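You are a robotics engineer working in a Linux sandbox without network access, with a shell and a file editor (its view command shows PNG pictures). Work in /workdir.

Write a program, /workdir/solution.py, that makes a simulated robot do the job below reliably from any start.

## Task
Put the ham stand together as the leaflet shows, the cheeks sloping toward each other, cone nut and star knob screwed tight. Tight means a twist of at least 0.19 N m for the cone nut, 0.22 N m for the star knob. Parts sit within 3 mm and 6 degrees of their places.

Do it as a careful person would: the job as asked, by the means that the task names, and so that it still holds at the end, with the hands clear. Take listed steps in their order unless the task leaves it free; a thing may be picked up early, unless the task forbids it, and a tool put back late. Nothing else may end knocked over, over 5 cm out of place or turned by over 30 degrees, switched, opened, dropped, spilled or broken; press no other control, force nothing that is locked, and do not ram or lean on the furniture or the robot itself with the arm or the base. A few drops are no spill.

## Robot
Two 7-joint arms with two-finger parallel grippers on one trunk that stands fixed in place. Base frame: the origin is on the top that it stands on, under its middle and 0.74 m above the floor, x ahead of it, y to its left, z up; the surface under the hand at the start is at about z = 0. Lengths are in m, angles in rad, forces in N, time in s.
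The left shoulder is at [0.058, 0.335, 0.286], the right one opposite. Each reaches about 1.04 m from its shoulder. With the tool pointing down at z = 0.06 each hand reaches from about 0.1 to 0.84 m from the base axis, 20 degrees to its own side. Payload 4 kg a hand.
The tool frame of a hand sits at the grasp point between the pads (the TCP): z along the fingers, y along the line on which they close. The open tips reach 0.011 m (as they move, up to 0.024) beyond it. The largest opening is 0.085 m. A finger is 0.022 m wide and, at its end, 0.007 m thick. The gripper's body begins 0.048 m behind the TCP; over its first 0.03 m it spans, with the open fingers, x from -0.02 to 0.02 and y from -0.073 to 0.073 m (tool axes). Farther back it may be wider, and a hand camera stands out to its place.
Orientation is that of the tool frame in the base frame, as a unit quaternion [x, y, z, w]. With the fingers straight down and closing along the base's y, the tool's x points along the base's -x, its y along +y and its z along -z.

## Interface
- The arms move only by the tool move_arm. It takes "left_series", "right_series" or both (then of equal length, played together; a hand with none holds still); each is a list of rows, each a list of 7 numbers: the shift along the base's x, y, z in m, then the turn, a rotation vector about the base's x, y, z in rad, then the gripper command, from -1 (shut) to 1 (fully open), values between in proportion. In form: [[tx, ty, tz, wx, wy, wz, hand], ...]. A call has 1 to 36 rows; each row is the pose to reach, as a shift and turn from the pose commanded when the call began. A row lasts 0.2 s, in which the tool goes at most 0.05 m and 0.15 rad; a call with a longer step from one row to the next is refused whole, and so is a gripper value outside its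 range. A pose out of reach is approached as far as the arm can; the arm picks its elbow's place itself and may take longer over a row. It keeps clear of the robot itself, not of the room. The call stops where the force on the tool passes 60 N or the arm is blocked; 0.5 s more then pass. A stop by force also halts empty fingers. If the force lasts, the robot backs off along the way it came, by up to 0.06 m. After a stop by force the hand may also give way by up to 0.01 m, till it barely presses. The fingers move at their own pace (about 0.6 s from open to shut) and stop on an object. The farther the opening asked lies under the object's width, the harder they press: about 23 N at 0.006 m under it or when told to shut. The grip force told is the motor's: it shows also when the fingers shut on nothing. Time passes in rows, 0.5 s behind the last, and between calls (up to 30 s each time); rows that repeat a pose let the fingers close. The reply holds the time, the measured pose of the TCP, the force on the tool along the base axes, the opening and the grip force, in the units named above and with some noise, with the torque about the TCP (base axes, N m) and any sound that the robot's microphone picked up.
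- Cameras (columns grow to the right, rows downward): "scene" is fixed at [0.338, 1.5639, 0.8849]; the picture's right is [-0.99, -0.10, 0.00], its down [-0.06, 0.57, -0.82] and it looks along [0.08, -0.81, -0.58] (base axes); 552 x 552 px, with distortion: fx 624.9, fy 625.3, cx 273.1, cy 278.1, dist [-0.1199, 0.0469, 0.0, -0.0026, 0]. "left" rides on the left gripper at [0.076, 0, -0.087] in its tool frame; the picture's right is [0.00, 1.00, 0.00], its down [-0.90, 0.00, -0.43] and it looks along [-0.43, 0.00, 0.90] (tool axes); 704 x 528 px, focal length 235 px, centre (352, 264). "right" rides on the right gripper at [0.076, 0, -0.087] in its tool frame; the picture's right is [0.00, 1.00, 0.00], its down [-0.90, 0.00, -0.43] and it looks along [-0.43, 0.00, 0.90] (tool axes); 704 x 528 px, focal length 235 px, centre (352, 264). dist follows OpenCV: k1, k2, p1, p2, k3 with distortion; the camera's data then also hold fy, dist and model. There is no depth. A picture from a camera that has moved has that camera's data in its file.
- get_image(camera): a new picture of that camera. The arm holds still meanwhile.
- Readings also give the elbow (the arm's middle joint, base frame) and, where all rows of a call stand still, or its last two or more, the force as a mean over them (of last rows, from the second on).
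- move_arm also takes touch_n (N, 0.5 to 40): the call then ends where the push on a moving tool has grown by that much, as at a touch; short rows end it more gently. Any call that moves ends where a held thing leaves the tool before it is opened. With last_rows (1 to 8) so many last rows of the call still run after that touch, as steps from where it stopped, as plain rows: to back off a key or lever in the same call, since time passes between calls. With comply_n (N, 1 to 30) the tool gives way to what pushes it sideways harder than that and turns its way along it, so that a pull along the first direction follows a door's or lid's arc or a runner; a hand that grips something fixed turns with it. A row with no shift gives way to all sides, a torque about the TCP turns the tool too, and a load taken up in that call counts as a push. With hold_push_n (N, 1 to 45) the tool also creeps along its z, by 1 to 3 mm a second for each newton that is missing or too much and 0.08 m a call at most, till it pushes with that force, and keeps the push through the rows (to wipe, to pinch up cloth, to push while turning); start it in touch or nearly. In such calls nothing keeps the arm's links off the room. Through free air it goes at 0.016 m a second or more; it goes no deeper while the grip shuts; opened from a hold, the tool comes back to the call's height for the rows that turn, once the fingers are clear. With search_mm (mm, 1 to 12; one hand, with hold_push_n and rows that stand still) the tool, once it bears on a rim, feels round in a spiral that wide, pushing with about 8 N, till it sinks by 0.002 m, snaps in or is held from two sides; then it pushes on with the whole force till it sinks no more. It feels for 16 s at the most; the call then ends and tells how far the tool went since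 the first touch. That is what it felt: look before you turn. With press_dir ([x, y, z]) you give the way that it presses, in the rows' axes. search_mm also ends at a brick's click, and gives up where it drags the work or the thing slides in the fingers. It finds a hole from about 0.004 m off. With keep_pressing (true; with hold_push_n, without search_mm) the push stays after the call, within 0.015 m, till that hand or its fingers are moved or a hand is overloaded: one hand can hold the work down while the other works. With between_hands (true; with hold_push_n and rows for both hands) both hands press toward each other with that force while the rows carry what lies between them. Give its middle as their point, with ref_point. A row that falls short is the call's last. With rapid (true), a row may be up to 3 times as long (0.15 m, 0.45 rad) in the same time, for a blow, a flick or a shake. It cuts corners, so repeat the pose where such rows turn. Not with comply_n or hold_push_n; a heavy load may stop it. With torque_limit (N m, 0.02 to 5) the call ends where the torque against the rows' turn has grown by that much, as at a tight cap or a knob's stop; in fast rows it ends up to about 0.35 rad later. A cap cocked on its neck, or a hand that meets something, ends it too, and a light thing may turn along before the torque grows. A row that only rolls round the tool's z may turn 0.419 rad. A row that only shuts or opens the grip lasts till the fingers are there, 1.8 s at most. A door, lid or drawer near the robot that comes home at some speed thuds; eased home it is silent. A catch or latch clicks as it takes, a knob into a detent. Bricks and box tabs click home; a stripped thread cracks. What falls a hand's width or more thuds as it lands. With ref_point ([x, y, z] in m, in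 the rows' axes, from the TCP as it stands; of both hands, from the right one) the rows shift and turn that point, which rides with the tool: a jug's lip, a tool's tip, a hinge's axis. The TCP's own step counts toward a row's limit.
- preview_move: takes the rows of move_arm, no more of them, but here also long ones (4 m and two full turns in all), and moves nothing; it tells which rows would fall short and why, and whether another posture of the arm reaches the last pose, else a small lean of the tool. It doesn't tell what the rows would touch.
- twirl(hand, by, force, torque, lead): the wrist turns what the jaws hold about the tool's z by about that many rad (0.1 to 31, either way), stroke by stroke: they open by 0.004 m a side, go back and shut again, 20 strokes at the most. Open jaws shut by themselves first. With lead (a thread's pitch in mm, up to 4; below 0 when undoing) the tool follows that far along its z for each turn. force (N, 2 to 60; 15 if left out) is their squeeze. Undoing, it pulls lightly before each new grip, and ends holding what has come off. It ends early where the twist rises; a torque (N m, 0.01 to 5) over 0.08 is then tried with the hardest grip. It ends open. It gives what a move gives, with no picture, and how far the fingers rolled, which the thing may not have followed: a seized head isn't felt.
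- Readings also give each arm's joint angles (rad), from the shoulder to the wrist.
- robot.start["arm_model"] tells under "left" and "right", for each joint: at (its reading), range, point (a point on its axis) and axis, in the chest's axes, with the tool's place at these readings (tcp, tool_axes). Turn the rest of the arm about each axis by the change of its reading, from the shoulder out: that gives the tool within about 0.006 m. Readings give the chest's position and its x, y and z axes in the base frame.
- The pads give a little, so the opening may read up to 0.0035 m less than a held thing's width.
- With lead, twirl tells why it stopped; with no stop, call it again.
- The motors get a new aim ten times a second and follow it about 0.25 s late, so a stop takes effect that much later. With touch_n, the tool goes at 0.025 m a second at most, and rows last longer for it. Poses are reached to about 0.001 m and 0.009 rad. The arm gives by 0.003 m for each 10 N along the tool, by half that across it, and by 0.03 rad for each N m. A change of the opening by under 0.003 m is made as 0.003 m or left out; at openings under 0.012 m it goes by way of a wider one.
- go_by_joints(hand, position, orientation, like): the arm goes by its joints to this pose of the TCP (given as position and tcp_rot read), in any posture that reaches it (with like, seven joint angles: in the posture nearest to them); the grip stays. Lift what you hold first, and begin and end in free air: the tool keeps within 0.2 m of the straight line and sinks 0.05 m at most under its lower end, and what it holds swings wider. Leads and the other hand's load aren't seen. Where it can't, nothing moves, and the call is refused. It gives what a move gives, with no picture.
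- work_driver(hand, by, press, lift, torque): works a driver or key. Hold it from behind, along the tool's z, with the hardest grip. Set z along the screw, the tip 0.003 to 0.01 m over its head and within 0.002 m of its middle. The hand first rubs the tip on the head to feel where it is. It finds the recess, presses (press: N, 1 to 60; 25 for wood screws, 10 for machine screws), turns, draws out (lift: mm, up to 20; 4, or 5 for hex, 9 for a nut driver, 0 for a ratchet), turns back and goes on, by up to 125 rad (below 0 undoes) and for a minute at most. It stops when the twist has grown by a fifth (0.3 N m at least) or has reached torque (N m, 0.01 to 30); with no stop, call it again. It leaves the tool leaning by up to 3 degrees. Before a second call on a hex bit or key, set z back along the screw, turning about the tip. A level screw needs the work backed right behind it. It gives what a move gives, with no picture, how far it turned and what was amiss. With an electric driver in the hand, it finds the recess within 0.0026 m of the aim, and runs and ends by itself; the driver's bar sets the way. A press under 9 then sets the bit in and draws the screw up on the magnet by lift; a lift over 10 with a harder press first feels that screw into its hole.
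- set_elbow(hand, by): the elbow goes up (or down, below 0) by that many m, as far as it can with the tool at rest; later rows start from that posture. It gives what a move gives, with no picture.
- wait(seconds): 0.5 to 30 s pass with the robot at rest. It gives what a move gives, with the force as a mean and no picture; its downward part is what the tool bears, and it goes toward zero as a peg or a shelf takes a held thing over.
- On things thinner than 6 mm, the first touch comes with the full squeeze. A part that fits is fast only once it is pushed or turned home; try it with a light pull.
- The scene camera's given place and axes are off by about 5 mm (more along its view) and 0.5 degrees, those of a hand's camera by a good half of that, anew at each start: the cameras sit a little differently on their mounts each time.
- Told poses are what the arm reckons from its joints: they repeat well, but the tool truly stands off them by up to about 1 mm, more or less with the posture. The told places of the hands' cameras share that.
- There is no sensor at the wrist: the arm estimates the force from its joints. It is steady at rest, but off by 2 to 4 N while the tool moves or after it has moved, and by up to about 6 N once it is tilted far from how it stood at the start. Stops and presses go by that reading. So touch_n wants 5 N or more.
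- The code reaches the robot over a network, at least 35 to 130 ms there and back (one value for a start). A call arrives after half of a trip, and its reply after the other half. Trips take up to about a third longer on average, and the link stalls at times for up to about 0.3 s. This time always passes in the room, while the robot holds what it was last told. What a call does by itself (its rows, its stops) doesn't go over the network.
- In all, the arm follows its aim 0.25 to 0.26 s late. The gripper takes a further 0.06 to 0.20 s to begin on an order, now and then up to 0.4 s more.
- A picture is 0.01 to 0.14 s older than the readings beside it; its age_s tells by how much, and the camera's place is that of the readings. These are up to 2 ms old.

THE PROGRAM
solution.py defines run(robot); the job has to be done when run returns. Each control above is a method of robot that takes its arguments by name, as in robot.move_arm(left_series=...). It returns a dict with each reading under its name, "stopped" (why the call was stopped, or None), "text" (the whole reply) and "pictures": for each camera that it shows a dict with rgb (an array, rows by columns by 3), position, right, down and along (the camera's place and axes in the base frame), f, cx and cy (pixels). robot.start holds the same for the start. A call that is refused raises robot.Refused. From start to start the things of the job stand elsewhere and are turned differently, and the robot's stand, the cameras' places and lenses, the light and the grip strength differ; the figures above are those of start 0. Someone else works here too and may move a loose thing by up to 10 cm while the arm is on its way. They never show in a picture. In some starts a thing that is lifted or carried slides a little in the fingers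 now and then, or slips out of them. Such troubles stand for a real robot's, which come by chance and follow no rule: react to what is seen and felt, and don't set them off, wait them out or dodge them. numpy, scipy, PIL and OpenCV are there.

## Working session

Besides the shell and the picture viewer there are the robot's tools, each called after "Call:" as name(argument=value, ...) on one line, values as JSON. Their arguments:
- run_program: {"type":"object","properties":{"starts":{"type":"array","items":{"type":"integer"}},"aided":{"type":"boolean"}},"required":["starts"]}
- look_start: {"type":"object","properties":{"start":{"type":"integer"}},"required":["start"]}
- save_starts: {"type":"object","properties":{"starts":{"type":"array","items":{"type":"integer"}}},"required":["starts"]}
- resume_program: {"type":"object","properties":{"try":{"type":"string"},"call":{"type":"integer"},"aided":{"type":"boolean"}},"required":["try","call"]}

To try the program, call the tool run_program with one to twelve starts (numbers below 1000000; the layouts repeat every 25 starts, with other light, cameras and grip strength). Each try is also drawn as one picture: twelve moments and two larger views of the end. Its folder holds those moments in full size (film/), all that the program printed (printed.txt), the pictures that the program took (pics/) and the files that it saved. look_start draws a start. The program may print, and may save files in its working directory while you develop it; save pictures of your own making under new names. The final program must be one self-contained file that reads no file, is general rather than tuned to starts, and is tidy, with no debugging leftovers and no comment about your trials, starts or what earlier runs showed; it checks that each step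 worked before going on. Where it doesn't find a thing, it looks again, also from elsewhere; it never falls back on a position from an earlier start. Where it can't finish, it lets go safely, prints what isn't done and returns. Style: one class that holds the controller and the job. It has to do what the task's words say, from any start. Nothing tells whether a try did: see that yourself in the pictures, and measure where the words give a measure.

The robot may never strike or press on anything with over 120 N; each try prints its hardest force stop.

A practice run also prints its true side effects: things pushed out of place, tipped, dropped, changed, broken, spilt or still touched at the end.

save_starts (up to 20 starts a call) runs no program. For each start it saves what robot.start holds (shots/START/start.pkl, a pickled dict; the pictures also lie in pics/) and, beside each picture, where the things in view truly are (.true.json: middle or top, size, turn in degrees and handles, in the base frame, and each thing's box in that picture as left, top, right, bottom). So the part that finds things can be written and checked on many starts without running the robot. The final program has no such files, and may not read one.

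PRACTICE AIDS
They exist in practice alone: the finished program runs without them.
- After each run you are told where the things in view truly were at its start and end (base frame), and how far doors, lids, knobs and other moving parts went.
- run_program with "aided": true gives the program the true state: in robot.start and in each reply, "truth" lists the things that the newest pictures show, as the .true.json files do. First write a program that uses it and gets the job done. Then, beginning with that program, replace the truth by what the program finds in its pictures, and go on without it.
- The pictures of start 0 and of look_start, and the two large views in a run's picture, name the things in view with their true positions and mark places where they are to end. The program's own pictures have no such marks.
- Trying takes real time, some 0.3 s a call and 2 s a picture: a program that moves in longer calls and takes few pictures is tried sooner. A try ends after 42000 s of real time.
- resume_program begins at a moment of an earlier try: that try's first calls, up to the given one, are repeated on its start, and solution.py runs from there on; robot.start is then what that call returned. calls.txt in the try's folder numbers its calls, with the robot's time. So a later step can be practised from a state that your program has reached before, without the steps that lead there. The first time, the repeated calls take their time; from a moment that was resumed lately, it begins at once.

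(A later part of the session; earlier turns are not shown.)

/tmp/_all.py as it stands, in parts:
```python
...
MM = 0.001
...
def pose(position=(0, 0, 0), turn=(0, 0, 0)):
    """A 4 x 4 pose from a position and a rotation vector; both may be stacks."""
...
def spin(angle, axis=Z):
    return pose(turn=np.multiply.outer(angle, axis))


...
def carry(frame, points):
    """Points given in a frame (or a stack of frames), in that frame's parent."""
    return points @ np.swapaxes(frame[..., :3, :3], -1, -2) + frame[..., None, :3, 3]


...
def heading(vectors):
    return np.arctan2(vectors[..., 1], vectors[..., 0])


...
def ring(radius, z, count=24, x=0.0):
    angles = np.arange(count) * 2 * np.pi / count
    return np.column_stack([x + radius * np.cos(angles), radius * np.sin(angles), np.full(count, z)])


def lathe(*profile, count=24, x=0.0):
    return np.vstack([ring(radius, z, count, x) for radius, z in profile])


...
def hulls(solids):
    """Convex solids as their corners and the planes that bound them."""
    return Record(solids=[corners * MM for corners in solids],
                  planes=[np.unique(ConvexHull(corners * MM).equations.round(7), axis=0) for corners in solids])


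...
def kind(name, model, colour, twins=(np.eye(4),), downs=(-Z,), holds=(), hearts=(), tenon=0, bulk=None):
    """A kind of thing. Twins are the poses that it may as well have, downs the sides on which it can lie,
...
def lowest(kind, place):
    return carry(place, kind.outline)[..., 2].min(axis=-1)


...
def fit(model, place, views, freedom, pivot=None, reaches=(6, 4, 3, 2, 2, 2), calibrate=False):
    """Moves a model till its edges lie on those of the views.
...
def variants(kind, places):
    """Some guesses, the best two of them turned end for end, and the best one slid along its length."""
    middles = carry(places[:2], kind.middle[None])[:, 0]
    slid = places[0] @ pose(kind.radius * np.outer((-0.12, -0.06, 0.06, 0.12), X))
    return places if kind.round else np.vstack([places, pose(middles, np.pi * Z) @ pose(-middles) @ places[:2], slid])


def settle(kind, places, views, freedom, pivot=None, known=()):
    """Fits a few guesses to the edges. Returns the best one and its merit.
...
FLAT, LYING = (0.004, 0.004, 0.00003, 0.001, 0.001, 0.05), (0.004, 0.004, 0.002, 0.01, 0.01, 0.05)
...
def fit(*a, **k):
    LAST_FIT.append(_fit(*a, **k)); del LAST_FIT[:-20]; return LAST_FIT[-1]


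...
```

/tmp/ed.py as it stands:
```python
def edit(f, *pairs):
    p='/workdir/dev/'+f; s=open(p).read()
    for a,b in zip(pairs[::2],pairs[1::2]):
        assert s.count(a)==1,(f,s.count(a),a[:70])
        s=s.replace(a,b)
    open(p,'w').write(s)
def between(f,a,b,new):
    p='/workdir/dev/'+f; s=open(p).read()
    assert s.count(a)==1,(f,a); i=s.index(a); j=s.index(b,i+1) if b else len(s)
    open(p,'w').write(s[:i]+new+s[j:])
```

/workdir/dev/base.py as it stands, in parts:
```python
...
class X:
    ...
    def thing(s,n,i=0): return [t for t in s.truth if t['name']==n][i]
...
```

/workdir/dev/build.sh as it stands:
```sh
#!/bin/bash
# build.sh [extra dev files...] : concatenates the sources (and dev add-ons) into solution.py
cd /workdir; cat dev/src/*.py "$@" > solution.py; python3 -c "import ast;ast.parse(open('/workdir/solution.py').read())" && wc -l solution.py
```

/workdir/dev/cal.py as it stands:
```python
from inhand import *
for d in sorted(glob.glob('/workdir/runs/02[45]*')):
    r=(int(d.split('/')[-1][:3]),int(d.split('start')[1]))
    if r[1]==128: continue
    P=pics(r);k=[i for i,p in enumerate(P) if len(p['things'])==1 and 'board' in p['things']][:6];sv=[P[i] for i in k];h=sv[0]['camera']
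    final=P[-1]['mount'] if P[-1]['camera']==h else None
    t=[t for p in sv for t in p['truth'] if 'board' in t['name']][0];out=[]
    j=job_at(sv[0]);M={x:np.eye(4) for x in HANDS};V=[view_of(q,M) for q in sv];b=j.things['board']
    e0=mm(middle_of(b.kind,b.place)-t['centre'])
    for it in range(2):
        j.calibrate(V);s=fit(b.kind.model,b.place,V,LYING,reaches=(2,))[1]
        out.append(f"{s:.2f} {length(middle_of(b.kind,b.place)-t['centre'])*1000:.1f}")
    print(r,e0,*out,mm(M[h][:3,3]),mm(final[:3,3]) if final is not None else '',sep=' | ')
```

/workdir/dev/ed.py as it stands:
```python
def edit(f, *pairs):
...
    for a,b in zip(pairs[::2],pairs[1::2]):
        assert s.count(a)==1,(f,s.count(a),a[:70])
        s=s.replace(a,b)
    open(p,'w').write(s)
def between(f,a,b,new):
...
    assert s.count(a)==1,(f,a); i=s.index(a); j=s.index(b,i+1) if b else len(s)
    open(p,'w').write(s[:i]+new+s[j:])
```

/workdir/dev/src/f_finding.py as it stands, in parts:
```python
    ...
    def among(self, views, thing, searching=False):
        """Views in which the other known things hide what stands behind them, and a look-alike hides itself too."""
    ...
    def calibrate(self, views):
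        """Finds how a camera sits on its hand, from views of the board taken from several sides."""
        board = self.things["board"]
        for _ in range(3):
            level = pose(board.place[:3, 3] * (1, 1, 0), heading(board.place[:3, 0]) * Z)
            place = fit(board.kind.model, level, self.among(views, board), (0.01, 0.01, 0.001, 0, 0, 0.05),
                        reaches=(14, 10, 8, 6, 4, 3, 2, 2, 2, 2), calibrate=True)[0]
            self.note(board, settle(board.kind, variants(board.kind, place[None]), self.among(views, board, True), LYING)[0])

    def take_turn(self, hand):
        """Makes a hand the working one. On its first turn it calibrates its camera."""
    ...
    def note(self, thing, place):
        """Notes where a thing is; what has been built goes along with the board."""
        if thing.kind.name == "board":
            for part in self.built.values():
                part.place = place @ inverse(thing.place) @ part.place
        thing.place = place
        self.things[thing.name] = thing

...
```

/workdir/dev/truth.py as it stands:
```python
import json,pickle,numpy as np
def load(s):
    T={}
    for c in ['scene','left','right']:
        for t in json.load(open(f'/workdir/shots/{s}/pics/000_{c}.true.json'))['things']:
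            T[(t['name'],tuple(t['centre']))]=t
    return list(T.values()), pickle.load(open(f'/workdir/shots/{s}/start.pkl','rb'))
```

```bash
cd /workdir/dev; python3 - <<'E'
from ed import *
between('f_finding','    def calibrate(self, views):','    def take_turn(','''    def calibrate(self, views):
        """Finds how a camera sits on its hand, from views of the board taken from several sides."""
        board, mount, found = self.things["board"], views[0].mount, []
        level, views = pose(board.place[:3, 3] * (1, 1, 0), heading(board.place[:3, 0]) * Z), self.among(views, board, True)
        for shift in MM * np.vstack([(0, 0, 0), ring(5, 0, 5), ring(10, 0, 7)]):
            mount[:] = np.eye(4)
            place, support = fit(board.kind.model, pose(shift) @ level, views, (0.01, 0.01, 0.001, 0, 0, 0.05),
                                 reaches=(14, 10, 8, 6, 4, 3, 2, 2, 2, 2), calibrate=True)
            found.append((support, place, mount.copy()))
            if support > 0.78:
                break
        _, place, mount[:] = max(found, key=lambda each: each[0])
        self.note(board, settle(board.kind, variants(board.kind, place[None]), views, LYING)[0])

''')
E
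cat ed.py; grep -n "def calibrate" -A16 src/f_finding.py;  time python3 cal.py
```

```text
def edit(f, *pairs):
    p='/workdir/dev/'+(f if '.' in f else 'src/'+f+'.py'); s=open(p).read()
    for a,b in zip(pairs[::2],pairs[1::2]):
        assert s.count(a)==1,(f,s.count(a),a[:70])
        s=s.replace(a,b)
    open(p,'w').write(s)
def between(f,a,b,new):
    p='/workdir/dev/'+(f if '.' in f else 'src/'+f+'.py'); s=open(p).read()
    assert s.count(a)==1,(f,a); i=s.index(a); j=s.index(b,i+1) if b else len(s)
    open(p,'w').write(s[:i]+new+s[j:])
79:    def calibrate(self, views):
80-        """Finds how a camera sits on its hand, from views of the board taken from several sides."""
81-        board, mount, found = self.things["board"], views[0].mount, []
82-        level, views = pose(board.place[:3, 3] * (1, 1, 0), heading(board.place[:3, 0]) * Z), self.among(views, board, True)
83-        for shift in MM * np.vstack([(0, 0, 0), ring(5, 0, 5), ring(10, 0, 7)]):
84-            mount[:] = np.eye(4)
85-            place, support = fit(board.kind.model, pose(shift) @ level, views, (0.01, 0.01, 0.001, 0, 0, 0.05),
86-                                 reaches=(14, 10, 8, 6, 4, 3, 2, 2, 2, 2), calibrate=True)
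87-            found.append((support, place, mount.copy()))
88-            if support > 0.78:
89-                break
90-        _, place, mount[:] = max(found, key=lambda each: each[0])
91-        self.note(board, settle(board.kind, variants(board.kind, place[None]), views, LYING)[0])
92-
93-    def take_turn(self, hand):
94-        """Makes a hand the working one. On its first turn it calibrates its camera."""
95-        if hand != self.working:
(24, 107) | [4.1 -2.2 -6.6] | 0.87 1.8 | 0.87 1.8 | [1.6 -0.0 1.5] | [0.9 1.3 2.4]
(24, 111) | [2.4 -1.7 -1.2] | 0.85 1.1 | 0.85 1.1 | [-0.0 -0.2 0.7] | [-0.2 -0.3 1.4]
(24, 115) | [2.0 1.9 0.1] | 0.83 2.2 | 0.83 2.2 | [-2.1 2.2 -4.8] | [-2.2 1.7 -3.6]
(24, 122) | [2.3 0.4 -1.8] | 0.89 2.0 | 0.89 2.0 | [0.6 0.2 -1.8] | [0.9 0.1 -2.6]
(24, 124) | [0.5 3.6 -2.0] | 0.90 1.7 | 0.90 1.7 | [1.3 -1.1 1.6] | [1.4 -1.3 1.4]
(24, 125) | [1.5 -0.7 5.5] | 0.87 1.8 | 0.87 1.8 | [-1.0 -2.3 2.6] | [-1.9 -1.5 2.7]
(24, 129) | [2.4 -0.6 0.4] | 0.89 2.2 | 0.89 2.2 | [3.0 -2.6 2.9] | [1.3 -2.1 3.1]
(24, 146) | [1.5 -1.9 -1.0] | 0.88 2.3 | 0.88 2.3 | [1.0 -0.1 -6.4] | [0.6 -0.5 -6.9]
(25, 126) | [6.9 0.0 -4.5] | 0.83 2.7 | 0.83 2.7 | [0.6 2.1 -0.8] | [0.9 1.8 0.9]
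(25, 127) | [6.5 6.4 -0.9] | 0.81 0.9 | 0.81 0.9 | [-4.2 -2.2 -3.8] | 
(25, 131) | [2.0 0.4 1.2] | 0.87 1.5 | 0.87 1.5 | [-2.1 -1.5 1.5] | [-2.0 -1.4 2.1]
(25, 133) | [-1.1 1.2 3.6] | 0.91 1.5 | 0.91 1.5 | [-0.3 1.6 0.3] | [-0.6 1.3 -0.2]
(25, 134) | [-2.9 2.5 -6.7] | 0.90 1.7 | 0.89 1.7 | [3.2 -1.2 -3.3] | [3.7 -1.2 -3.3]
(25, 135) | [-1.4 -2.3 1.2] | 0.91 2.1 | 0.91 2.1 | [0.5 -0.1 -3.7] | [0.3 0.0 -2.8]
(25, 136) | [2.3 5.4 -1.5] | 0.89 1.1 | 0.89 1.1 | [-2.0 2.6 5.4] | [-1.7 2.2 5.6]
(25, 139) | [0.9 -1.9 -2.9] | 0.90 1.4 | 0.90 1.4 | [-2.1 3.3 -4.9] | [-1.0 3.5 -4.6]
(25, 145) | [-2.6 1.0 0.8] | 0.85 1.8 | 0.85 1.7 | [-1.1 1.4 -3.4] | [-1.9 1.9 -2.8]
(25, 171) | [3.6 -3.1 2.4] | 0.88 1.0 | 0.88 1.0 | [-0.6 -1.9 -1.3] | [-0.2 -1.0 -1.0]
real	0m39.573s
user	0m39.558s
sys	0m0.252s
```

```bash
cd /workdir/dev; python3 - <<'E'
from ed import *
edit('f_finding','''        level, views = pose(board.place[:3, 3] * (1, 1, 0), heading(board.place[:3, 0]) * Z), self.among(views, board, True)
''','''        level = pose(board.place[:3, 3] * (1, 1, 0), heading(board.place[:3, 0]) * Z)
''','''pose(shift) @ level, views, (0.01, 0.01, 0.001, 0, 0, 0.05),
                                 reaches''','''pose(shift) @ level, self.among(views, board),
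                                 (0.01, 0.01, 0.001, 0, 0, 0.05), reaches''',
'''variants(board.kind, place[None]), views, LYING)[0])''','''variants(board.kind, place[None]), self.among(views, board, True), LYING)[0])''')
E
cat mock.py; (timeout 500 python3 mock.py 3 > /tmp/m3.txt 2>&1 &) ; timeout 500 python3 mock.py 7 0.02 1 > /tmp/m7.txt 2>&1; sleep 20; tail -5 /tmp/m3.txt /tmp/m7.txt
```

```text
"""Crude offline stand-in for the robot: only for finding errors in the code. mock.py LAYOUT [slip rate] [seed]"""
import sys;sys.path.insert(0,'/workdir/dev')
from lib import *
import lib
from truth import load
INV={v:k for k,v in TRUE_KINDS.items()}
def rgb_of(m):
    w,g,l=np.add(MATERIALS[m][0],(0.02,0.015,4.8));mid=l-g/3
    return np.exp([mid+w/2,mid+g,mid-w/2])-6
class Mock:
    class Refused(Exception):pass
    def __init__(s,layout,slip,seed):
        T,st=load(layout);s.rng=np.random.default_rng(seed);s.slip=slip;s.st={k:v for k,v in st.items() if k!='pictures'};s.pic0=st['pictures']
        s.W=[Record(kind=KINDS[TRUE_KINDS[t['name']]],place=true_place(t)) for t in T if t['name'] in TRUE_KINDS]
        have=[w.kind.name for w in s.W]
        for k,p in(('knob',(.3,0.05,0)),('hoof',(.35,.15,0))):
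            if k not in have:s.W.append(Record(kind=KINDS[k],place=pose(p)))
        for w in s.W:
            if w.kind.name=='board':w.place[2,3]=0
        s.T={h:pose(st[h+'_position'],Rotation.from_quat(st[h+'_tcp_rot']).as_rotvec()) for h in HANDS};s.w={h:.085 for h in HANDS};s.held={h:None for h in HANDS}
        s.start=s.reply();s.start['pictures']={c:s.render(c) for c in('scene',)+HANDS}
    def get(s,n):return [w for w in s.W if w.kind.name==n][0]
    def reply(s,stopped=None,text=''):
        for h in HANDS:
            T=s.T[h];s.st.update({h+'_position':T[:3,3].copy(),h+'_tcp_rot':Rotation.from_matrix(T[:3,:3]).as_quat(),h+'_gripper_width':s.w[h],
              h+'_elbow':posture(np.array([.06,.33 if h=='left' else -.33,.286]),T).elbow})
        s.st['truth']=[dict(name=INV[w.kind.name],centre=carry(w.place,w.kind.middle[None])[0],yaw=np.degrees(heading(w.place[:3,0])),tilt=round(np.degrees(np.arccos(w.place[2,2].clip(-1,1))))) for w in s.W]
        return dict(s.st,text=text,stopped=stopped)
    def render(s,c):
        p=dict(s.pic0[c],dist=None)
        if c in HANDS:
            E=s.T[c]@CAMERA;p.update(position=E[:3,3],right=E[:3,0],down=E[:3,1],along=E[:3,2])
        v=make_view(p);H,W=v.rgb.shape[:2];im=np.zeros((H,W,3),np.float32)+rgb_of('table');D=np.full((H,W),9.,np.float32)
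        items=[(w.place,w.kind.bulk if w.kind.name=='dish' else w.kind.model,w.kind.colour,w.kind) for w in s.W]
        if c in HANDS:items.append((s.T[c],hand_screens(s.w[c]),'black',None))
        for frame,m,col,kind in items:
            L=inverse(v.told)@frame
            for corners,planes in zip(m.solids,m.planes):
                cs,pl=carry(L,corners),np.float32(planes@inverse(L));px=project(v,cs)[0]
                lo,hi=(np.clip(e,0,v.size).astype(int) for e in(px.min(0)-1,px.max(0)+2))
                if cs[:,2].max()<.02 or (hi<=lo).any():continue
                R=np.float32(rays_of(v,*np.mgrid[lo[1]:hi[1],lo[0]:hi[0]][::-1]));r=np.moveaxis(R@pl[:,:3].T,-1,0)
                x=-pl[:,3,None,None]/np.where(r==0,1e-9,r);e=np.where(r<0,x,0);en=e.max(0);lv=np.where(r>=0,x,9).min(0)
                sl=np.s_[lo[1]:hi[1],lo[0]:hi[0]];hit=(en<lv)&(en<D[sl])&(en>0);D[sl][hit]=en[hit]
                sh=(.75+.3*(planes[:,:3]@frame[:3,:3].T)@(.5,.3,.9))[e.argmax(0)[hit]]
                if kind and kind.name in('board','arm','block','holder'):
                    q=carry(inverse(L),R[hit]*en[hit][:,None]);E=m.ends[(m.normals[:,0]==m.normals[:,1]).all(1)].reshape(-1,8,3)
                    for o in E:sh[((q>o.min(0)-(0,0,1e-4))&(q<o.max(0)+(0,0,1e-4))).all(1)]*=.5
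                im[sl][hit]=sh[:,None]*rgb_of(col)
        p['rgb']=(cv2.GaussianBlur(im,(0,0),.6)+s.rng.normal(size=im.shape)*1.5).clip(0,255).astype(np.uint8);return p
    def get_image(s,camera):return dict(text='',stopped=None,pictures={camera:s.render(camera)},truth=s.reply()['truth'])
    def set_elbow(s,**a):return s.reply()
    def floor(s,w):
        for st,tw in itertools.product(STEPS,folds(4)):
            if st.kind is w.kind:
                seat=s.get(st.parent).place@(tw if st.parent=='post' else np.eye(4))@st.seat;sh,turn,tw=misfit(w.kind,w.place,seat);d=length((w.place-seat)[:2,3])
                if turn<.1 and d<.012:
                    h=(st.rim-.003 if st.thread else 0) if d<.0008 else st.rim
                    return (w.place-seat)[2,3]-h,(pose(h*Z)@seat@tw if d<.0008 else None)
        return carry(w.place,w.kind.outline)[:,2].min(),None
    def drop(s,h,tumble):
        w=s.held[h][0];s.held[h]=None;seat=s.floor(w)[1]
        if seat is not None and not tumble:w.place=seat;return
        mid=carry(w.place,w.kind.middle[None])[0]*(1,1,0);rests=w.kind.rests
        if tumble:
            spot=mid
            for r in np.linspace(0.01,.2,200):
                spot=mid+s.rng.normal(size=3)*(r,r,0)
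                if clearance((spot+.02*Z)[None,None],0,[obstacle(o.place,o.kind.bulk) for o in s.W if o is not w],.2)[0]>min(.0199,w.kind.radius) and min(length(carry(o.place,o.kind.outline)[:,:2]-spot[:2]).min() for o in s.W if o is not w)>w.kind.radius:break
            w.place=pose(spot,s.rng.uniform(0,7)*Z)@rests[s.rng.integers(len(rests))]
        else:
            C=(spin(np.arange(360)*np.pi/180)[:,None,None]@rests[:,None]@w.kind.twins).reshape(-1,4,4);c=C[length(turn_between(C,w.place)).argmin()]
            w.place=pose(mid-carry(c,w.kind.middle[None])[0]*(1,1,0))@c
    def move_arm(s,touch_n=None,**a):
        for h in HANDS:
            if h+'_series' not in a:continue
            R=np.array(a[h+'_series']);D=np.vstack([np.zeros(7),R]);T0=s.T[h].copy()
            if not(len(R)<=36 and length(np.diff(D[:,:3],axis=0)).max()<.05 and length(turn_between(spin(1,D[:-1,3:6]),spin(1,D[1:,3:6]))).max()<.15 and abs(R[:,6]).max()<=1):raise ValueError(('refused',R))
            want=(R[-1,6]+1)*.0425
            if s.held[h] and want>s.w[h]:s.drop(h,False)
            if not s.held[h]:
                for w in s.W:
                    q=carry(inverse(T0)@w.place,w.kind.outline if w.kind.name!='dish' else MM*ring(44,14,200));q=q[(abs(q[:,0])<.02)&(q[:,2]<.035)&(abs(q[:,1])<s.w[h]/2+.001)&(q[:,2]>-.03)]
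                    if len(q) and w.kind.grips and want==0:
                        g=min(((apart(w.place@t@g.tool,T0),i,t) for t in w.kind.twins for i,g in enumerate(w.kind.grips)),key=lambda x:x[0]);G=w.kind.grips[g[1]]
                        ok=g[0]<.012;s.held[h]=[w,inverse(g[2]@G.held) if ok else inverse(T0)@w.place];s.w[h]=G.width-.001 if ok else np.ptp(q[:,1]);break
                else:s.w[h]=want
            for r in R:
                T=pose(turn=r[3:6])@T0;T[:3,3]=T0[:3,3]+r[:3];step=length((T-s.T[h])[:3,3]);s.T[h]=T
                if s.held[h]:
                    w,L=s.held[h];w.place=T@L
                    if touch_n and (g:=s.floor(w)[0])<0:
                        s.T[h]=pose(-g*Z)@T;w.place=s.T[h]@L;return s.reply('the force on the tool changed by as much as was asked')
                    if s.rng.uniform()<step*s.slip:s.drop(h,True);s.w[h]=0;return s.reply('the held thing left the tool')
                    if s.rng.uniform()<step*s.slip:s.held[h][1]=pose((0,0,.005),(0,s.rng.normal()*.1,0))@L
        return s.reply()
    def twirl(s,hand,by,lead,**a):
        st=[x for x in STEPS if x.thread and x.thread.pitch==lead][0];w=s.get(st.kind.name);left=(w.place-s.get(st.parent).place@st.seat)[2,3];d=min(left,by/6.283*lead*MM)
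        w.place=pose(-d*Z)@w.place;s.T[hand]=pose(-d*Z)@s.T[hand];s.held[hand]=None
        return dict(s.reply(None,'stopped: the twist at the wrist rose to the torque asked for' if d==left else ''),**{'fingers rolled':float(by)})
if __name__=='__main__':
    import os;os.makedirs('/tmp/mock'+sys.argv[1],exist_ok=True);os.chdir('/tmp/mock'+sys.argv[1]);lib._out=open('log.txt','w')
    a=sys.argv[1:]+[0,0];t=time.time();m=Mock(int(a[0]),float(a[1]),int(a[2]));lib.run(m);say(f'{time.time()-t:.0f}s')tail: option used in invalid context -- 5
```

```bash
cd /workdir/dev; cat /tmp/m3.txt /tmp/m7.txt; grep -h "TROUBLE\|Stopped\|Not done\|together" /tmp/mock3/log.txt /tmp/mock7/log.txt; (timeout 280 python3 mock.py 2 1.0 1 > /tmp/m2.txt 2>&1 &) ; timeout 280 python3 mock.py 11 1.0 2 > /tmp/m11.txt 2>&1;  cat /tmp/m2.txt /tmp/m11.txt;  grep -h "TROUBLE\|Stopped\|Not done\|together\|=====" /tmp/mock2/log.txt /tmp/mock11/log.txt
```

```text
built 8 calls 684 troubles dish:78 dish:112 dish:145 dish:175 dish:203 dish:236
177s
built 0 calls 631 troubles dish:86 dish:121 dish:149 dish:198 dish:231 dish:260 dish:308 dish:341 dish:369 dish:402 dish:443 dish:482 dish:521 dish:549 dish:582 dish:611
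208s
!! TROUBLE 78 RuntimeError: the steel dish can't be made out in the fingers
!! TROUBLE 112 RuntimeError: no hand can get at the steel dish
!! TROUBLE 145 RuntimeError: the steel dish can't be made out in the fingers
!! TROUBLE 175 RuntimeError: no hand can get at the steel dish
!! TROUBLE 203 RuntimeError: the steel dish is not where it was seen
!! TROUBLE 236 RuntimeError: the steel dish is not where it was seen
The ham stand is put together.
!! TROUBLE 86 RuntimeError: the steel dish is not where it was seen
!! TROUBLE 121 RuntimeError: the steel dish can't be made out in the fingers
!! TROUBLE 149 RuntimeError: no hand can get at the steel dish
!! TROUBLE 198 RuntimeError: no hand can get at the steel dish
!! TROUBLE 231 RuntimeError: the steel dish can't be made out in the fingers
!! TROUBLE 260 RuntimeError: no hand can get at the steel dish
!! TROUBLE 308 RuntimeError: no hand can get at the steel dish
!! TROUBLE 341 RuntimeError: the steel dish can't be made out in the fingers
!! TROUBLE 369 RuntimeError: no hand can get at the steel dish
!! TROUBLE 402 RuntimeError: the steel dish can't be made out in the fingers
!! TROUBLE 443 RuntimeError: the steel dish can't be made out in the fingers
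!! TROUBLE 482 RuntimeError: the steel dish can't be made out in the fingers
!! TROUBLE 521 RuntimeError: the steel dish can't be made out in the fingers
!! TROUBLE 549 RuntimeError: no hand can get at the steel dish
!! TROUBLE 582 RuntimeError: the steel dish can't be made out in the fingers
!! TROUBLE 611 RuntimeError: no hand can get at the steel dish
Stopped: the steel dish could not be put in its place
Not done: steel dish, cone nut, first cheek, second cheek, post, arm, star knob, hoof rest
built 0 calls 458 troubles dish:63 dish:85 dish:108 dish:130 dish:152 dish:174 dish:196 dish:218 dish:240 dish:262 dish:284 dish:306 dish:328 dish:350 dish:372 dish:394 dish:416 dish:438
171s
===== steel dish call 85 t 0.0
!! TROUBLE 133 RuntimeError: the steel dish can't be made out in the fingers
===== cone nut call 220 t 0.0
!! TROUBLE 238 RuntimeError: the cone nut slipped out of the fingers
===== first cheek call 368 t 0.0
===== second cheek call 408 t 0.0
!! TROUBLE 435 RuntimeError: there is no way to put the second cheek there
===== post call 502 t 0.0
===== steel dish call 29 t 0.0
!! TROUBLE 63 RuntimeError: no hand can get at the steel dish
!! TROUBLE 85 RuntimeError: no hand can get at the steel dish
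!! TROUBLE 108 RuntimeError: no hand can get at the steel dish
!! TROUBLE 130 RuntimeError: no hand can get at the steel dish
!! TROUBLE 152 RuntimeError: no hand can get at the steel dish
!! TROUBLE 174 RuntimeError: no hand can get at the steel dish
!! TROUBLE 196 RuntimeError: no hand can get at the steel dish
!! TROUBLE 218 RuntimeError: no hand can get at the steel dish
!! TROUBLE 240 RuntimeError: no hand can get at the steel dish
!! TROUBLE 262 RuntimeError: no hand can get at the steel dish
!! TROUBLE 284 RuntimeError: no hand can get at the steel dish
!! TROUBLE 306 RuntimeError: no hand can get at the steel dish
!! TROUBLE 328 RuntimeError: no hand can get at the steel dish
!! TROUBLE 350 RuntimeError: no hand can get at the steel dish
!! TROUBLE 372 RuntimeError: no hand can get at the steel dish
!! TROUBLE 394 RuntimeError: no hand can get at the steel dish
!! TROUBLE 416 RuntimeError: no hand can get at the steel dish
!! TROUBLE 438 RuntimeError: no hand can get at the steel dish
Stopped: the steel dish could not be put in its place
Not done: steel dish, cone nut, first cheek, second cheek, post, arm, star knob, hoof rest
```

```bash
cd /workdir/dev; head -42 /tmp/mock2/log.txt | cut -c1-200; echo; sed -n 1,50p /tmp/mock7/log.txt | grep -i "dish\|calib"| cut -c1-200; diff <(grep -n "def dish_grips" -A16 src_ctx6/b_parts.py | cut -d- -f2-) <(grep -n "def dish_grips" -A16 src/b_parts.py| cut -d- -f2-)
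```

```text
    seek board v3 r0.80 merit 1.13 err [-0.0 0.0 -0.0] tilt 0/0 dyaw -0 #0 2.6s
    calibrate 6 [-0.1 0.0 -0.0] [0. 0. 0.] err [0.0 0.0 0.0] tilt 0/0 dyaw -0
    seek leaflet v6 r0.60 merit 0.98 err [0.1 -0.1 0.1] tilt 0/0 dyaw -0 #1 2.6s
    track leaflet 0.82/1 moved [0.1 -0.1 -0.1] [-0. -0.  0.] err [0.1 -0.1 -0.0] tilt 0/0 dyaw -0 #2
    seek block v6 r0.80 merit 0.41 at [621.9 -566.1 13.1] z[0. 0. 1.] #3 2.5s
    seek holder v6 r0.80 merit 1.13 err [-0.1 0.1 0.1] tilt 0/0 dyaw -0 #4 2.4s
    track holder 0.88/1 moved [0.0 -0.0 -0.1] [ 0. -0.  0.] err [-0.0 0.0 0.0] tilt 0/0 dyaw 0 #5
    seek post v6 r0.80 merit 0.92 err [0.1 -0.2 0.2] tilt 0/0 dyaw 0 #6 2.4s
    track post 0.78/1 moved [-0.0 0.2 -0.2] [ 0.   0.  -0.1] err [0.0 -0.1 0.0] tilt 0/0 dyaw 0 #7
    seek arm v6 r0.80 merit 1.10 err [0.0 0.0 -0.1] tilt 0/0 dyaw 0 #8 2.4s
    track arm 0.92/1 moved [-0.0 -0.0 0.1] [0. 0. 0.] err [0.0 0.0 -0.0] tilt 0/0 dyaw 0 #9
    seek hoof rest v6 r0.80 merit 0.60 err [-0.3 0.3 -1.0] tilt 0/0 dyaw 0 #10 3.1s
    track hoof rest 0.59/13 moved [0.2 -0.2 0.8] [ 0.1  0.1 -0.2] err [-0.1 0.1 -0.1] tilt 0/0 dyaw -0 #11
    seek first cheek v6 r0.80 merit 0.96 err [0.0 -0.0 0.0] tilt 0/0 dyaw 0 #12 2.9s
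    track first cheek 0.81/1 moved [0.1 -0.1 -0.5] [ 0. -0. -0.] err [0.1 -0.1 -0.5] tilt 0/0 dyaw 0 #13
    seek second cheek v6 r0.80 merit 0.84 err [-0.0 -0.1 0.0] tilt 0/0 dyaw 0 #14 2.4s
    track second cheek 0.79/1 moved [0.4 -0.3 -0.5] [ 0.1 -0.  -0. ] err [0.3 -0.4 -0.5] tilt 0/0 dyaw 0 #15
    seek steel dish v6 r0.80 merit 0.59 err [0.7 -0.1 -0.5] tilt 1/0 dyaw 0 #16 2.3s
    track steel dish 0.49/13 moved [-0.1 0.2 0.5] [-0.4 -0.5 -0.1] err [0.5 0.1 -0.0] tilt 0/0 dyaw 0 #17
    seek cone nut v6 r0.80 merit 0.83 err [0.0 0.1 -0.0] tilt 90/90 dyaw 0 #18 2.0s
    track cone nut 0.80/1 moved [-0.1 0.0 0.0] [-0.   0.  -0.3] err [0.0 0.1 0.0] tilt 90/90 dyaw 0 #19
    seek star knob v6 r0.80 merit 0.76 err [0.0 -0.1 0.2] tilt 0/0 dyaw 0 #20 1.9s
    track star knob 0.68/1 moved [0.0 0.0 -0.2] [-0.  -0.   0.2] err [0.0 -0.1 0.0] tilt 0/0 dyaw 0 #21
    calibrate 9 [-0.1 -0.0 -0.0] [0.   0.   0.01] err [0.0 0.0 0.0] tilt 0/0 dyaw -0
    seek block v9 r0.80 merit 0.13 at [471.1 -87.3 13.2] z[ 0. -0.  1.] #22 2.8s
    calibrate 12 [-0.0 -0.0 0.0] [-0.  0.  0.] err [-0.0 0.0 -0.0] tilt 0/0 dyaw -0
    seek block v12 r0.80 merit 0.28 at [584.8 -200.4 9.7] z[ 0. -0.  1.] #23 4.6s
    calibrate 15 [-0.0 -0.0 0.0] [-0.  0.  0.] err [0.0 0.0 -0.0] tilt 0/0 dyaw -0
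    seek block v15 r0.80 merit 0.23 at [467.4 -84.7 11.1] z[-0.  0.  1.] #24 5.6s
    calibrate 18 [-0.0 0.0 0.0] [-0.  0.  0.] err [-0.0 -0.0 0.0] tilt 0/0 dyaw -0
    seek block v18 r0.80 merit 0.18 at [467.3 -84.9 11.1] z[-0.  0.  1.] #25 6.6s
===== steel dish call 85 t 0.0
   locate steel dish 85
    calibrate 6 [0.0 0.1 -0.0] [ 0.01 -0.01  0.02] err [0.0 0.0 0.0] tilt 0/0 dyaw -0
    regain steel dish merit 0.56 moved [0.3 -0.8 -0.5] 0.7deg err [0.8 -0.6 -0.5] tilt 1/0 dyaw 0 #26 1.1s
    seek steel dish v2 r0.12 merit 0.56 err [0.8 -0.6 -0.4] tilt 1/0 dyaw 0 #27 0.8s
    regain steel dish merit 0.56 moved [0.3 -0.7 -0.5] 1.0deg err [0.7 -0.6 -0.5] tilt 1/0 dyaw 0 #28 0.5s
    seek steel dish v2 r0.12 tumbled merit 0.58 err [0.7 -0.6 -0.4] tilt 1/0 dyaw 0 #29 0.8s
    track steel dish 0.41/13 moved [0.0 -0.0 0.4] [-0.6 -0.4  0. ] err [0.7 -0.6 -0.0] tilt 0/0 dyaw 0 #30
   inspect steel dish False False [82.5 -166.4 -28.5] 0.7deg
   plan steel dish right cost 2.09 direct True grip [54.9 0.0 28.4] z[-0.62  0.   -0.79] w0.0035 lean 37 0.0s
    track steel dish 0.49/13 moved [-0.9 -0.2 0.4] [-0.6 -0.4  0.3] err [-0.1 -0.8 -0.0] tilt 0/0 dyaw 0 #31

    calibrate 6 [-0.1 0.2 -0.5] [ 0.01 -0.   -0.04] err [-0.3 -0.1 0.6] tilt 0/0 dyaw 0
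    seek steel dish v6 r0.80 merit 0.60 err [0.4 0.3 -0.3] tilt 0/0 dyaw 0 #16 2.6s
    track steel dish 0.49/13 moved [-0.1 0.1 0.3] [ 0.1 -0.5 -0. ] err [0.2 0.3 -0.0] tilt 0/0 dyaw 0 #17
    calibrate 9 [0.0 0.2 -0.3] [ 0.01 -0.   -0.02] err [-0.1 -0.0 0.4] tilt 0/0 dyaw 0
===== steel dish call 49 t 0.0
   locate steel dish 49
    calibrate 6 [0.0 0.0 -0.0] [ 0.   -0.01  0.  ] err [-0.0 0.0 -0.0] tilt 0/0 dyaw -0
    regain steel dish merit 0.54 moved [0.5 0.5 -1.3] 0.6deg err [0.8 0.8 -1.3] tilt 1/0 dyaw 0 #24 1.0s
    seek steel dish v2 r0.12 merit 0.56 err [0.7 0.8 -1.3] tilt 1/0 dyaw 0 #25 0.7s
    regain steel dish merit 0.54 moved [0.5 0.4 -1.2] 1.3deg err [0.8 0.7 -1.2] tilt 1/0 dyaw 0 #26 0.5s
    seek steel dish v2 r0.12 tumbled merit 0.52 err [-0.1 -0.7 -2.4] tilt 5/0 dyaw 0 #27 0.7s
    track steel dish 0.40/13 moved [0.0 -0.4 1.3] [ 0.5 -0.4  0.4] err [0.7 0.3 -0.0] tilt 0/0 dyaw 0 #28
   inspect steel dish False False [151.8 -174.8 -29.3] 0.6deg
   plan steel dish right cost 8.18 direct False grip [50.7 0.0 29.4] z[-0.42  0.   -0.91] w0.0035 lean 24 0.4s
    track steel dish 0.40/13 moved [-0.9 -0.2 1.3] [ 0.4 -0.4  0.3] err [-0.2 0.5 -0.0] tilt 0/0 dyaw 0 #29
steel dish: the steel dish is not where it was seen; trying again
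!! TROUBLE 86 RuntimeError: the steel dish is not where it was seen
   locate steel dish 100
    regain steel dish merit 0.56 moved [-0.0 -1.5 -0.1] 1.6deg err [0.7 -0.7 -1.4] tilt 1/0 dyaw 0 #32 1.0s
    seek steel dish v2 r0.12 merit 0.55 err [0.8 -0.5 -1.5] tilt 1/0 dyaw 0 #33 0.9s
    regain steel dish merit 0.52 moved [-0.0 -0.1 0.2] 2.0deg err [0.7 0.7 -1.1] tilt 3/0 dyaw 0 #34 0.7s
    seek steel dish v2 r0.12 tumbled merit 0.54 err [0.8 -0.0 -0.8] tilt 2/0 dyaw 0 #35 0.8s
    track steel dish 0.39/13 moved [-0.3 0.8 1.4] [-1.1 -0.3 -0.6] err [0.4 0.2 -0.0] tilt 0/0 dyaw 0 #36
   inspect steel dish False False [151.7 -176.4 -29.2] 1.2deg
8,9c8,9
<     for point, lean, play, overlap, cost in (((40.5, 0, 7.5), 25, 11.5, 11, 0), ((40, 0, 9.3), 38, 9, 9, 0.3),
<                                              ((39.3, 0, 10.5), 50, 7, 7, 0.3)):
---
>     for point, lean, play, overlap, cost in (((40.5, 0, 7.5), 25, 11.5, 11, 0), ((40, 0, 9.3), 38, 9, 9, 0),
>                                              ((39.3, 0, 10.5), 50, 7, 7, 0.6)):
```

```bash
cd /workdir/dev; grep -h "track steel dish" ../runs/02[45]*/log.txt | awk '{print $4}' | cut -d/ -f1 | sort -n | awk '{a[NR]=$1} END{print NR,a[1],a[2],a[3],a[int(NR/10)],a[int(NR/2)],a[NR]}'; grep -n "plan steel\|TROUBLE\|inhand" /tmp/mock2/log.txt | head -8 | cut -c1-200; sed -n 42,64p /tmp/mock2/log.txt | cut -c1-200; grep -n "plan steel\|TROUBLE\|inhand" /tmp/mock7/log.txt | head -20 | cut -c1-200; cat chain.py
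```

```text
99 0.39 0.56 0.61 0.62 0.75 0.93
41:   plan steel dish right cost 2.09 direct True grip [54.9 0.0 28.4] z[-0.62  0.   -0.79] w0.0035 lean 37 0.0s
43:    inhand steel dish merit 0.22 moved [1.9 0.6 -0.3] 0.8deg err [1.3 2.4 -7.1] tilt 12/0 dyaw 0 #32 0.6s
45:!! TROUBLE 133 RuntimeError: the steel dish can't be made out in the fingers
65:   plan steel dish right cost 2.10 direct True grip [54.9 0.0 28.4] z[-0.62  0.   -0.79] w0.0035 lean 38 0.0s
67:    inhand steel dish merit 0.60 moved [-1.0 -0.2 1.0] 0.5deg err [1.2 -0.2 -0.7] tilt 12/12 dyaw 0 #46 0.4s
68:    inhand steel dish merit 0.66 moved [-0.3 -0.1 0.6] 0.2deg err [1.7 -0.6 -0.8] tilt 0/0 dyaw 0 #47 0.4s
70:    inhand steel dish merit 0.69 moved [0.3 0.2 -0.8] 0.2deg err [1.1 -0.1 -0.4] tilt 0/0 dyaw 0 #49 0.5s
78:    inhand steel dish merit 0.71 moved [-0.5 -0.3 1.5] 0.3deg err [2.9 -1.5 -1.5] tilt 0/0 dyaw 0 #50 0.4s
    track steel dish 0.49/13 moved [-0.9 -0.2 0.4] [-0.6 -0.4  0.3] err [-0.1 -0.8 -0.0] tilt 0/0 dyaw 0 #31
    inhand steel dish merit 0.22 moved [1.9 0.6 -0.3] 0.8deg err [1.3 2.4 -7.1] tilt 12/0 dyaw 0 #32 0.6s
steel dish: the steel dish can't be made out in the fingers; trying again
!! TROUBLE 133 RuntimeError: the steel dish can't be made out in the fingers
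  [134] move_arm {} [650.0 -352.5 106.7] F [0.0, 0.0, 0.0] T [0.0, 0.0, 0.0] w 0 0.2 
   review 136
   locate board 140
    regain board merit 1.17 moved [0.0 0.0 -0.0] 0.1deg err [0.0 0.0 0.0] tilt 0/0 dyaw -0 #33 0.9s
    track board 0.93/1 moved [-0.0 -0.0 0.0] [-0.  0.  0.] err [0.0 0.0 0.0] tilt 0/0 dyaw -0 #34
   locate steel dish 148
    regain steel dish merit 0.50 moved [5.8 -13.8 -5.9] 6.1deg err [0.5 -0.4 -0.0] tilt 6/0 dyaw 0 #35 0.8s
    seek steel dish v2 r0.12 merit 0.59 err [0.4 -0.9 -1.2] tilt 1/0 dyaw 0 #36 0.6s
    regain steel dish merit 0.57 moved [5.7 -14.2 -6.9] 10.3deg err [0.4 -0.8 -1.0] tilt 2/0 dyaw 0 #37 0.5s
    seek steel dish v2 r0.12 tumbled merit 0.59 err [0.4 -0.8 -1.0] tilt 2/0 dyaw 0 #38 0.7s
    track steel dish 0.42/13 moved [-0.0 0.4 1.2] [-0.7 -0.2  0.1] err [0.4 -0.4 -0.0] tilt 0/0 dyaw 0 #39
   inspect steel dish False False [86.9 -177.6 -29.2] 0.8deg
   locate steel dish 158
    regain steel dish merit 0.58 moved [0.1 0.3 0.8] 0.2deg err [0.5 -0.6 -0.4] tilt 1/0 dyaw 0 #40 0.7s
    seek steel dish v2 r0.12 merit 0.60 err [0.6 -0.6 -0.4] tilt 1/0 dyaw 0 #41 0.7s
    regain steel dish merit 0.58 moved [0.1 0.4 0.9] 0.2deg err [0.5 -0.5 -0.4] tilt 1/0 dyaw 0 #42 0.4s
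    seek steel dish v2 r0.12 tumbled merit 0.57 err [0.5 -0.6 -0.4] tilt 1/0 dyaw 0 #43 0.6s
    track steel dish 0.44/13 moved [0.0 -0.1 0.4] [-0.9 -0.3  0.3] err [0.5 -0.5 -0.0] tilt 0/0 dyaw 0 #44
   inspect steel dish False False [87.0 -177.2 -28.0] 0.0deg
36:   plan steel dish right cost 8.18 direct False grip [50.7 0.0 29.4] z[-0.42  0.   -0.91] w0.0035 lean 24 0.4s
39:!! TROUBLE 86 RuntimeError: the steel dish is not where it was seen
51:   plan steel dish right cost 2.17 direct True grip [54.9 0.0 28.4] z[-0.62  0.   -0.79] w0.0035 lean 37 0.0s
53:    inhand steel dish merit 0.19 moved [0.6 0.8 0.6] 0.7deg err [-0.3 1.5 -7.7] tilt 12/0 dyaw 0 #38 0.5s
55:!! TROUBLE 121 RuntimeError: the steel dish can't be made out in the fingers
56:    inhand steel dish merit 0.20 moved [0.4 0.8 0.7] 0.5deg err [-0.4 1.5 -7.9] tilt 12/0 dyaw 0 #39 0.6s
58:    inhand steel dish merit 0.13 moved [0.4 0.9 0.3] 0.7deg err [0.0 0.1 -7.6] tilt 1/12 dyaw 0 #40 0.5s
70:   plan steel dish left cost inf direct False grip [50.7 0.0 29.4] z[-0.42  0.   -0.91] w0.0035 lean 25 0.1s
71:   plan steel dish left cost inf direct False grip [50.7 0.0 29.4] z[-0.42  0.   -0.91] w0.0035 lean 25 0.1s
72:   plan steel dish left cost inf direct False grip [50.7 0.0 29.4] z[-0.42  0.   -0.91] w0.0035 lean 25 0.3s
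73:   plan steel dish left cost inf direct False grip [50.7 0.0 29.4] z[-0.42  0.   -0.91] w0.0035 lean 25 0.4s
75:!! TROUBLE 149 RuntimeError: no hand can get at the steel dish
87:   plan steel dish right cost 8.17 direct False grip [50.7 0.0 29.4] z[-0.42  0.   -0.91] w0.0035 lean 24 0.1s
89:    inhand steel dish merit 0.14 moved [-0.4 -0.8 -0.9] 0.8deg err [2.7 -6.1 -14.6] tilt 24/0 dyaw 0 <<<BAD #56 0.5s
91:    inhand steel dish merit 0.14 moved [-0.5 -0.8 -0.7] 0.7deg err [-0.8 -0.4 -16.2] tilt 1/25 dyaw 0 <<<BAD #57 0.4s
99:   plan steel dish left cost inf direct False grip [50.7 0.0 29.4] z[-0.42  0.   -0.91] w0.0035 lean 25 0.4s
100:   plan steel dish left cost inf direct False grip [50.7 0.0 29.4] z[-0.42  0.   -0.91] w0.0035 lean 25 0.4s
101:   plan steel dish left cost inf direct False grip [50.7 0.0 29.4] z[-0.42  0.   -0.91] w0.0035 lean 25 0.2s
102:   plan steel dish left cost inf direct False grip [50.7 0.0 29.4] z[-0.42  0.   -0.91] w0.0035 lean 25 0.1s
104:!! TROUBLE 198 RuntimeError: no hand can get at the steel dish
"""chain.py LAYOUT...: can every part be brought to its seat from each of its rests, on free spots?"""
from lib import *
from truth import load
def setup(n):
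    T,s=load(n)
    class R: start=dict(s,truth=T)
    j=Dev(R);j.from_truth();j.unseen=[];rng=np.random.default_rng(0);out=[]
    for k,name in (('knob','star knob'),('hoof','hoof rest')): j.things.setdefault(name,Record(name=name,kind=KINDS[k],place=pose((.3,.05+.1*(k=='hoof'),0))))
    j.working=j.nearer_hand(j.things['board'].place[:3,3]);o=HANDS[j.working=='left']
    t=from_polar(j.shoulders[o],np.array([[1.3 if o=='left' else -1.3,.42,.42,0,0,0]]))[0]
    j.state.update({o+'_position':t[:3,3],o+'_tcp_rot':Rotation.from_matrix(t[:3,:3]).as_quat(),o+'_elbow':posture(j.shoulders[o],t).elbow})
    return j
if __name__=='__main__':
  for n in map(int,sys.argv[1:]):
    j=setup(n);rng=np.random.default_rng(0);out=[]
    for step in STEPS:
        th=j.things[step.name];spots=j.free_spots(th)
        for i,rest in enumerate(step.kind.rests):
            th.place=pose(spots[rng.integers(3)],rng.uniform(0,7)*Z)@rest;p=HamStand.plan(j,th,step)
            if p.cost>15 or p.grip.cost>8: out.append(f"{step.name}/{i}:{p.cost:.0f}{'R'*bool(p.grip.cost>8)}")
        th.place=j.seat(step);j.built[step.name]=th
    say(n,*out,flush=True)
```

```bash
cd /workdir/dev; sed -n 1,48p /tmp/mock11/log.txt | grep -v "seek\|track" | cut -c1-200; grep -h "plan steel" ../runs/024_start111/log.txt ../runs/025_start136/log.txt; grep -n "def room" -A10 src_ctx6/e_control.py; cat plantest.py
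```

```text
    calibrate 6 [-0.0 0.1 0.1] [0.01 0.   0.  ] err [0.0 -0.0 -0.0] tilt 0/0 dyaw -0
===== steel dish call 29 t 0.0
   locate steel dish 29
    calibrate 6 [0.0 -0.0 -0.0] [-0. -0.  0.] err [-0.0 0.0 0.0] tilt 0/0 dyaw -0
    regain steel dish merit 0.58 moved [-0.0 -1.2 -1.2] 0.9deg err [0.3 -0.9 -1.2] tilt 1/0 dyaw 0 #23 0.8s
    regain steel dish merit 0.58 moved [0.0 -1.1 -0.9] 1.7deg err [0.4 -0.7 -0.9] tilt 2/0 dyaw 0 #25 0.5s
   inspect steel dish False False [-7.9 -254.6 -29.2] 0.9deg
   plan steel dish left cost inf direct False grip [50.7 0.0 29.4] z[-0.42  0.   -0.91] w0.0035 lean 24 0.2s
   plan steel dish left cost inf direct False grip [50.7 0.0 29.4] z[-0.42  0.   -0.91] w0.0035 lean 24 0.1s
   plan steel dish left cost inf direct False grip [50.7 0.0 29.4] z[-0.42  0.   -0.91] w0.0035 lean 24 0.2s
   plan steel dish left cost inf direct False grip [50.7 0.0 29.4] z[-0.42  0.   -0.91] w0.0035 lean 24 0.2s
steel dish: no hand can get at the steel dish; trying again
!! TROUBLE 63 RuntimeError: no hand can get at the steel dish
   review 65
   locate board 69
    regain board merit 1.15 moved [-0.0 -0.0 -0.0] 0.0deg err [-0.0 -0.0 0.0] tilt 0/0 dyaw -0 #28 0.7s
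   locate steel dish 77
    regain steel dish merit 0.58 moved [-0.1 -0.1 0.1] 0.3deg err [0.2 -0.9 -1.1] tilt 1/0 dyaw 0 #30 0.8s
    regain steel dish merit 0.59 moved [-0.1 -0.0 0.2] 0.8deg err [0.3 -0.9 -1.0] tilt 2/0 dyaw 0 #32 0.5s
   plan steel dish right cost 2.41 direct True grip [54.9 0.0 28.4] z[-0.62  0.   -0.79] w0.0035 lean 38 0.0s
   plan steel dish right cost 2.41 direct True grip [54.9 0.0 28.4] z[-0.62  0.   -0.79] w0.0035 lean 38 0.1s
105:    def room(self, hand, tools, balls, obstacles):
106-        """For each tool pose, the least gap that the hand and its arm keep, and the slack of the arm's joints."""
107-        shoulder = self.shoulders[hand]
108-        arm = posture(shoulder, tools)
109-        gaps = np.full(arm.slack.shape, -1.0)
110-        able = arm.slack > -0.3
111-        gaps[able] = np.minimum(
112-            clearance(carry(tools[able], balls[:, :3]), balls[:, 3],
113-                      obstacles + self.unseen + [obstacle(pose(shoulder * (1, 1, 0)), COLUMN)]),
114-            clearance(*limb_balls(shoulder, arm.elbow[able], arm.wrist[able]), obstacles))
115-        return gaps, arm.slack
import sys;sys.path.insert(0,'/workdir/dev')
from lib import *
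import lib
from truth import load
class Fake:
    def __init__(s,st): s.start=st;s.st=dict(st);s.n=0
    def move_arm(s,**a):
        for h in HANDS:
            if h+'_series' in a:
                R=np.array(a[h+'_series']);r=R[-1];s.n+=len(R)
                D=np.vstack([np.zeros(7),R]);assert len(R)<=36 and length(np.diff(D[:,:3],axis=0)).max()<.05
                T=pose(s.st[h+'_position'],(Rotation.from_rotvec(r[3:6])*Rotation.from_quat(s.st[h+'_tcp_rot'])).as_rotvec());T[:3,3]+=r[:3]
                s.st.update({h+'_position':T[:3,3],h+'_tcp_rot':Rotation.from_matrix(T[:3,:3]).as_quat(),h+'_gripper_width':(r[6]+1)*.0425,
                  h+'_elbow':posture(np.array([.06,.33 if h=='left' else -.33,.286]),T).elbow})
        return dict(s.st,text='',stopped=None)
    def set_elbow(s,**a): return dict(s.st,text='',stopped=None)
    def get_image(s,camera): return dict(text='',stopped=None,pictures=s.start['pictures'])
def put(j,hand,T):
    j.state=dict(j.state);j.state[hand+'_position']=T[:3,3];j.state[hand+'_tcp_rot']=Rotation.from_matrix(T[:3,:3]).as_quat();j.state[hand+'_elbow']=posture(j.shoulders[hand],T).elbow
def park(j,h): put(j,h,from_polar(j.shoulders[h],np.array([[1.3 if h=='left' else -1.3,.35,.42,0,0,0]]))[0])
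def setup(s):
    T,st=load(s);st=dict(st,truth=T);j=Dev(Fake(st));j.from_truth();j.unseen=[]
    for h in HANDS: park(j,h)
    j.working="left" if j.things["board"].place[1,3]>0 else "right";j.calibrated={j.working}
    return j
if __name__=='__main__':
  for s in map(int,sys.argv[1:]) if len(sys.argv)>1 else range(25):
    j=setup(s);out=[];t0=time.time()
    for step in STEPS:
        if step.name not in j.things or step.parent not in j.things: out.append(step.kind.name+':?');continue
        t=j.things[step.name];txt=step.kind.name+':'
        for k in range(4):
            p=HamStand.plan(j,t,step)
            if not np.isfinite(p.cost): txt+='FAIL';break
            T=t.place@p.twin@p.grip.tool
            txt+=f"{p.hand[0]}{p.cost:.0f}/{np.degrees(np.arccos(-T[2,2].clip(-1,1))):.0f}"
            if p.direct:break
            stops,rest,_=j.stops(t,step)
            c=j.grip_costs(p.hand,t,[p.grip],stops,True)[...,0].min(1)+rest
            if not np.isfinite(c.min()): txt+='ROUGH';c=rest
            t.place=stops[c.argmin()];txt+='>'
        t.place=j.seat(step)
        if step.thread:
            p=j.plan_turning(t,step);txt+=f"~{p.hand[0]}{p.cost:.1f}/{np.degrees(np.arccos(-p.tool[2,2].clip(-1,1))):.0f}"
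        out.append(txt)
    say(s,' '.join(out),f'{time.time()-t0:.0f}s')
```

```bash
cd /workdir/dev; python3 - <<'E'
from ed import *
edit('f_finding','''        """Notes where a thing is; what has been built goes along with the board."""
''','''        """Notes where a thing is, which is never below the table; what has been built goes along with the board."""
        place = pose(-min(lowest(thing.kind, place), 0) * Z) @ place
''')
edit('mock.py',"w.kind.bulk if w.kind.name=='dish'","DISH if w.kind.name=='dish'","class Mock:","""_c=carry(spin(np.arange(33)*np.pi/16),np.array([(29,0,0),(46,0,13.7),(43.5,0,16.2),(28,0,3)]))
DISH=hulls([lathe((29,0),(28,3),count=32)]+[np.vstack(p) for p in zip(_c,_c[1:])])
class Mock:""")
E
(timeout 570 python3 mock.py 7 0.5 1 > /tmp/m7.txt 2>&1 &) ; timeout 570 python3 mock.py 11 1.0 2 > /tmp/m11.txt 2>&1; sleep 5; cat /tmp/m7.txt /tmp/m11.txt;  grep -h "TROUBLE\|Stopped\|Not done\|together\|=====" /tmp/mock7/log.txt /tmp/mock11/log.txt
```

```text
built 8 calls 987 troubles dish:105 dish:144 dish:183 dish:234 dish:275 hoof:854 hoof:908
309s
built 8 calls 1174 troubles dish:74 dish:114 dish:154 dish:195 dish:235 dish:277 cheek:429 cheek:495 cheek:585 cheek:618 cheek:713 post:807 post:857 post:942
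307s
===== steel dish call 61 t 0.0
!! TROUBLE 105 RuntimeError: the steel dish can't be made out in the fingers
!! TROUBLE 144 RuntimeError: the steel dish can't be made out in the fingers
!! TROUBLE 183 RuntimeError: there is no way to put the steel dish there
!! TROUBLE 234 RuntimeError: the steel dish can't be made out in the fingers
!! TROUBLE 275 RuntimeError: the steel dish can't be made out in the fingers
===== cone nut call 342 t 0.0
===== first cheek call 516 t 0.0
===== second cheek call 558 t 0.0
===== post call 600 t 0.0
===== arm call 644 t 0.0
===== star knob call 685 t 0.0
===== hoof rest call 756 t 0.0
!! TROUBLE 854 RuntimeError: the hoof rest doesn't go in
!! TROUBLE 908 RuntimeError: the hoof rest touches something above its seat
The ham stand is put together.
===== steel dish call 29 t 0.0
!! TROUBLE 74 RuntimeError: the steel dish can't be made out in the fingers
!! TROUBLE 114 RuntimeError: the steel dish can't be made out in the fingers
!! TROUBLE 154 RuntimeError: the steel dish can't be made out in the fingers
!! TROUBLE 195 RuntimeError: the steel dish can't be made out in the fingers
!! TROUBLE 235 RuntimeError: the steel dish can't be made out in the fingers
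!! TROUBLE 277 RuntimeError: the steel dish can't be made out in the fingers
===== cone nut call 340 t 0.0
===== first cheek call 409 t 0.0
!! TROUBLE 429 RuntimeError: the first cheek slipped out of the fingers
!! TROUBLE 495 RuntimeError: the first cheek slipped out of the fingers
!! TROUBLE 585 RuntimeError: the first cheek slipped out of the fingers
!! TROUBLE 618 RuntimeError: the first cheek slipped out of the fingers
===== second cheek call 695 t 0.0
!! TROUBLE 713 RuntimeError: the second cheek slipped out of the fingers
===== post call 786 t 0.0
!! TROUBLE 807 RuntimeError: the post slipped out of the fingers
!! TROUBLE 857 RuntimeError: the post slipped out of the fingers
!! TROUBLE 942 RuntimeError: the post slipped out of the fingers
===== arm call 1014 t 0.0
===== star knob call 1055 t 0.0
===== hoof rest call 1127 t 0.0
The ham stand is put together.
```

```bash
cd /workdir; dev/build.sh dev/aid.py
```

```text
1878 solution.py
```

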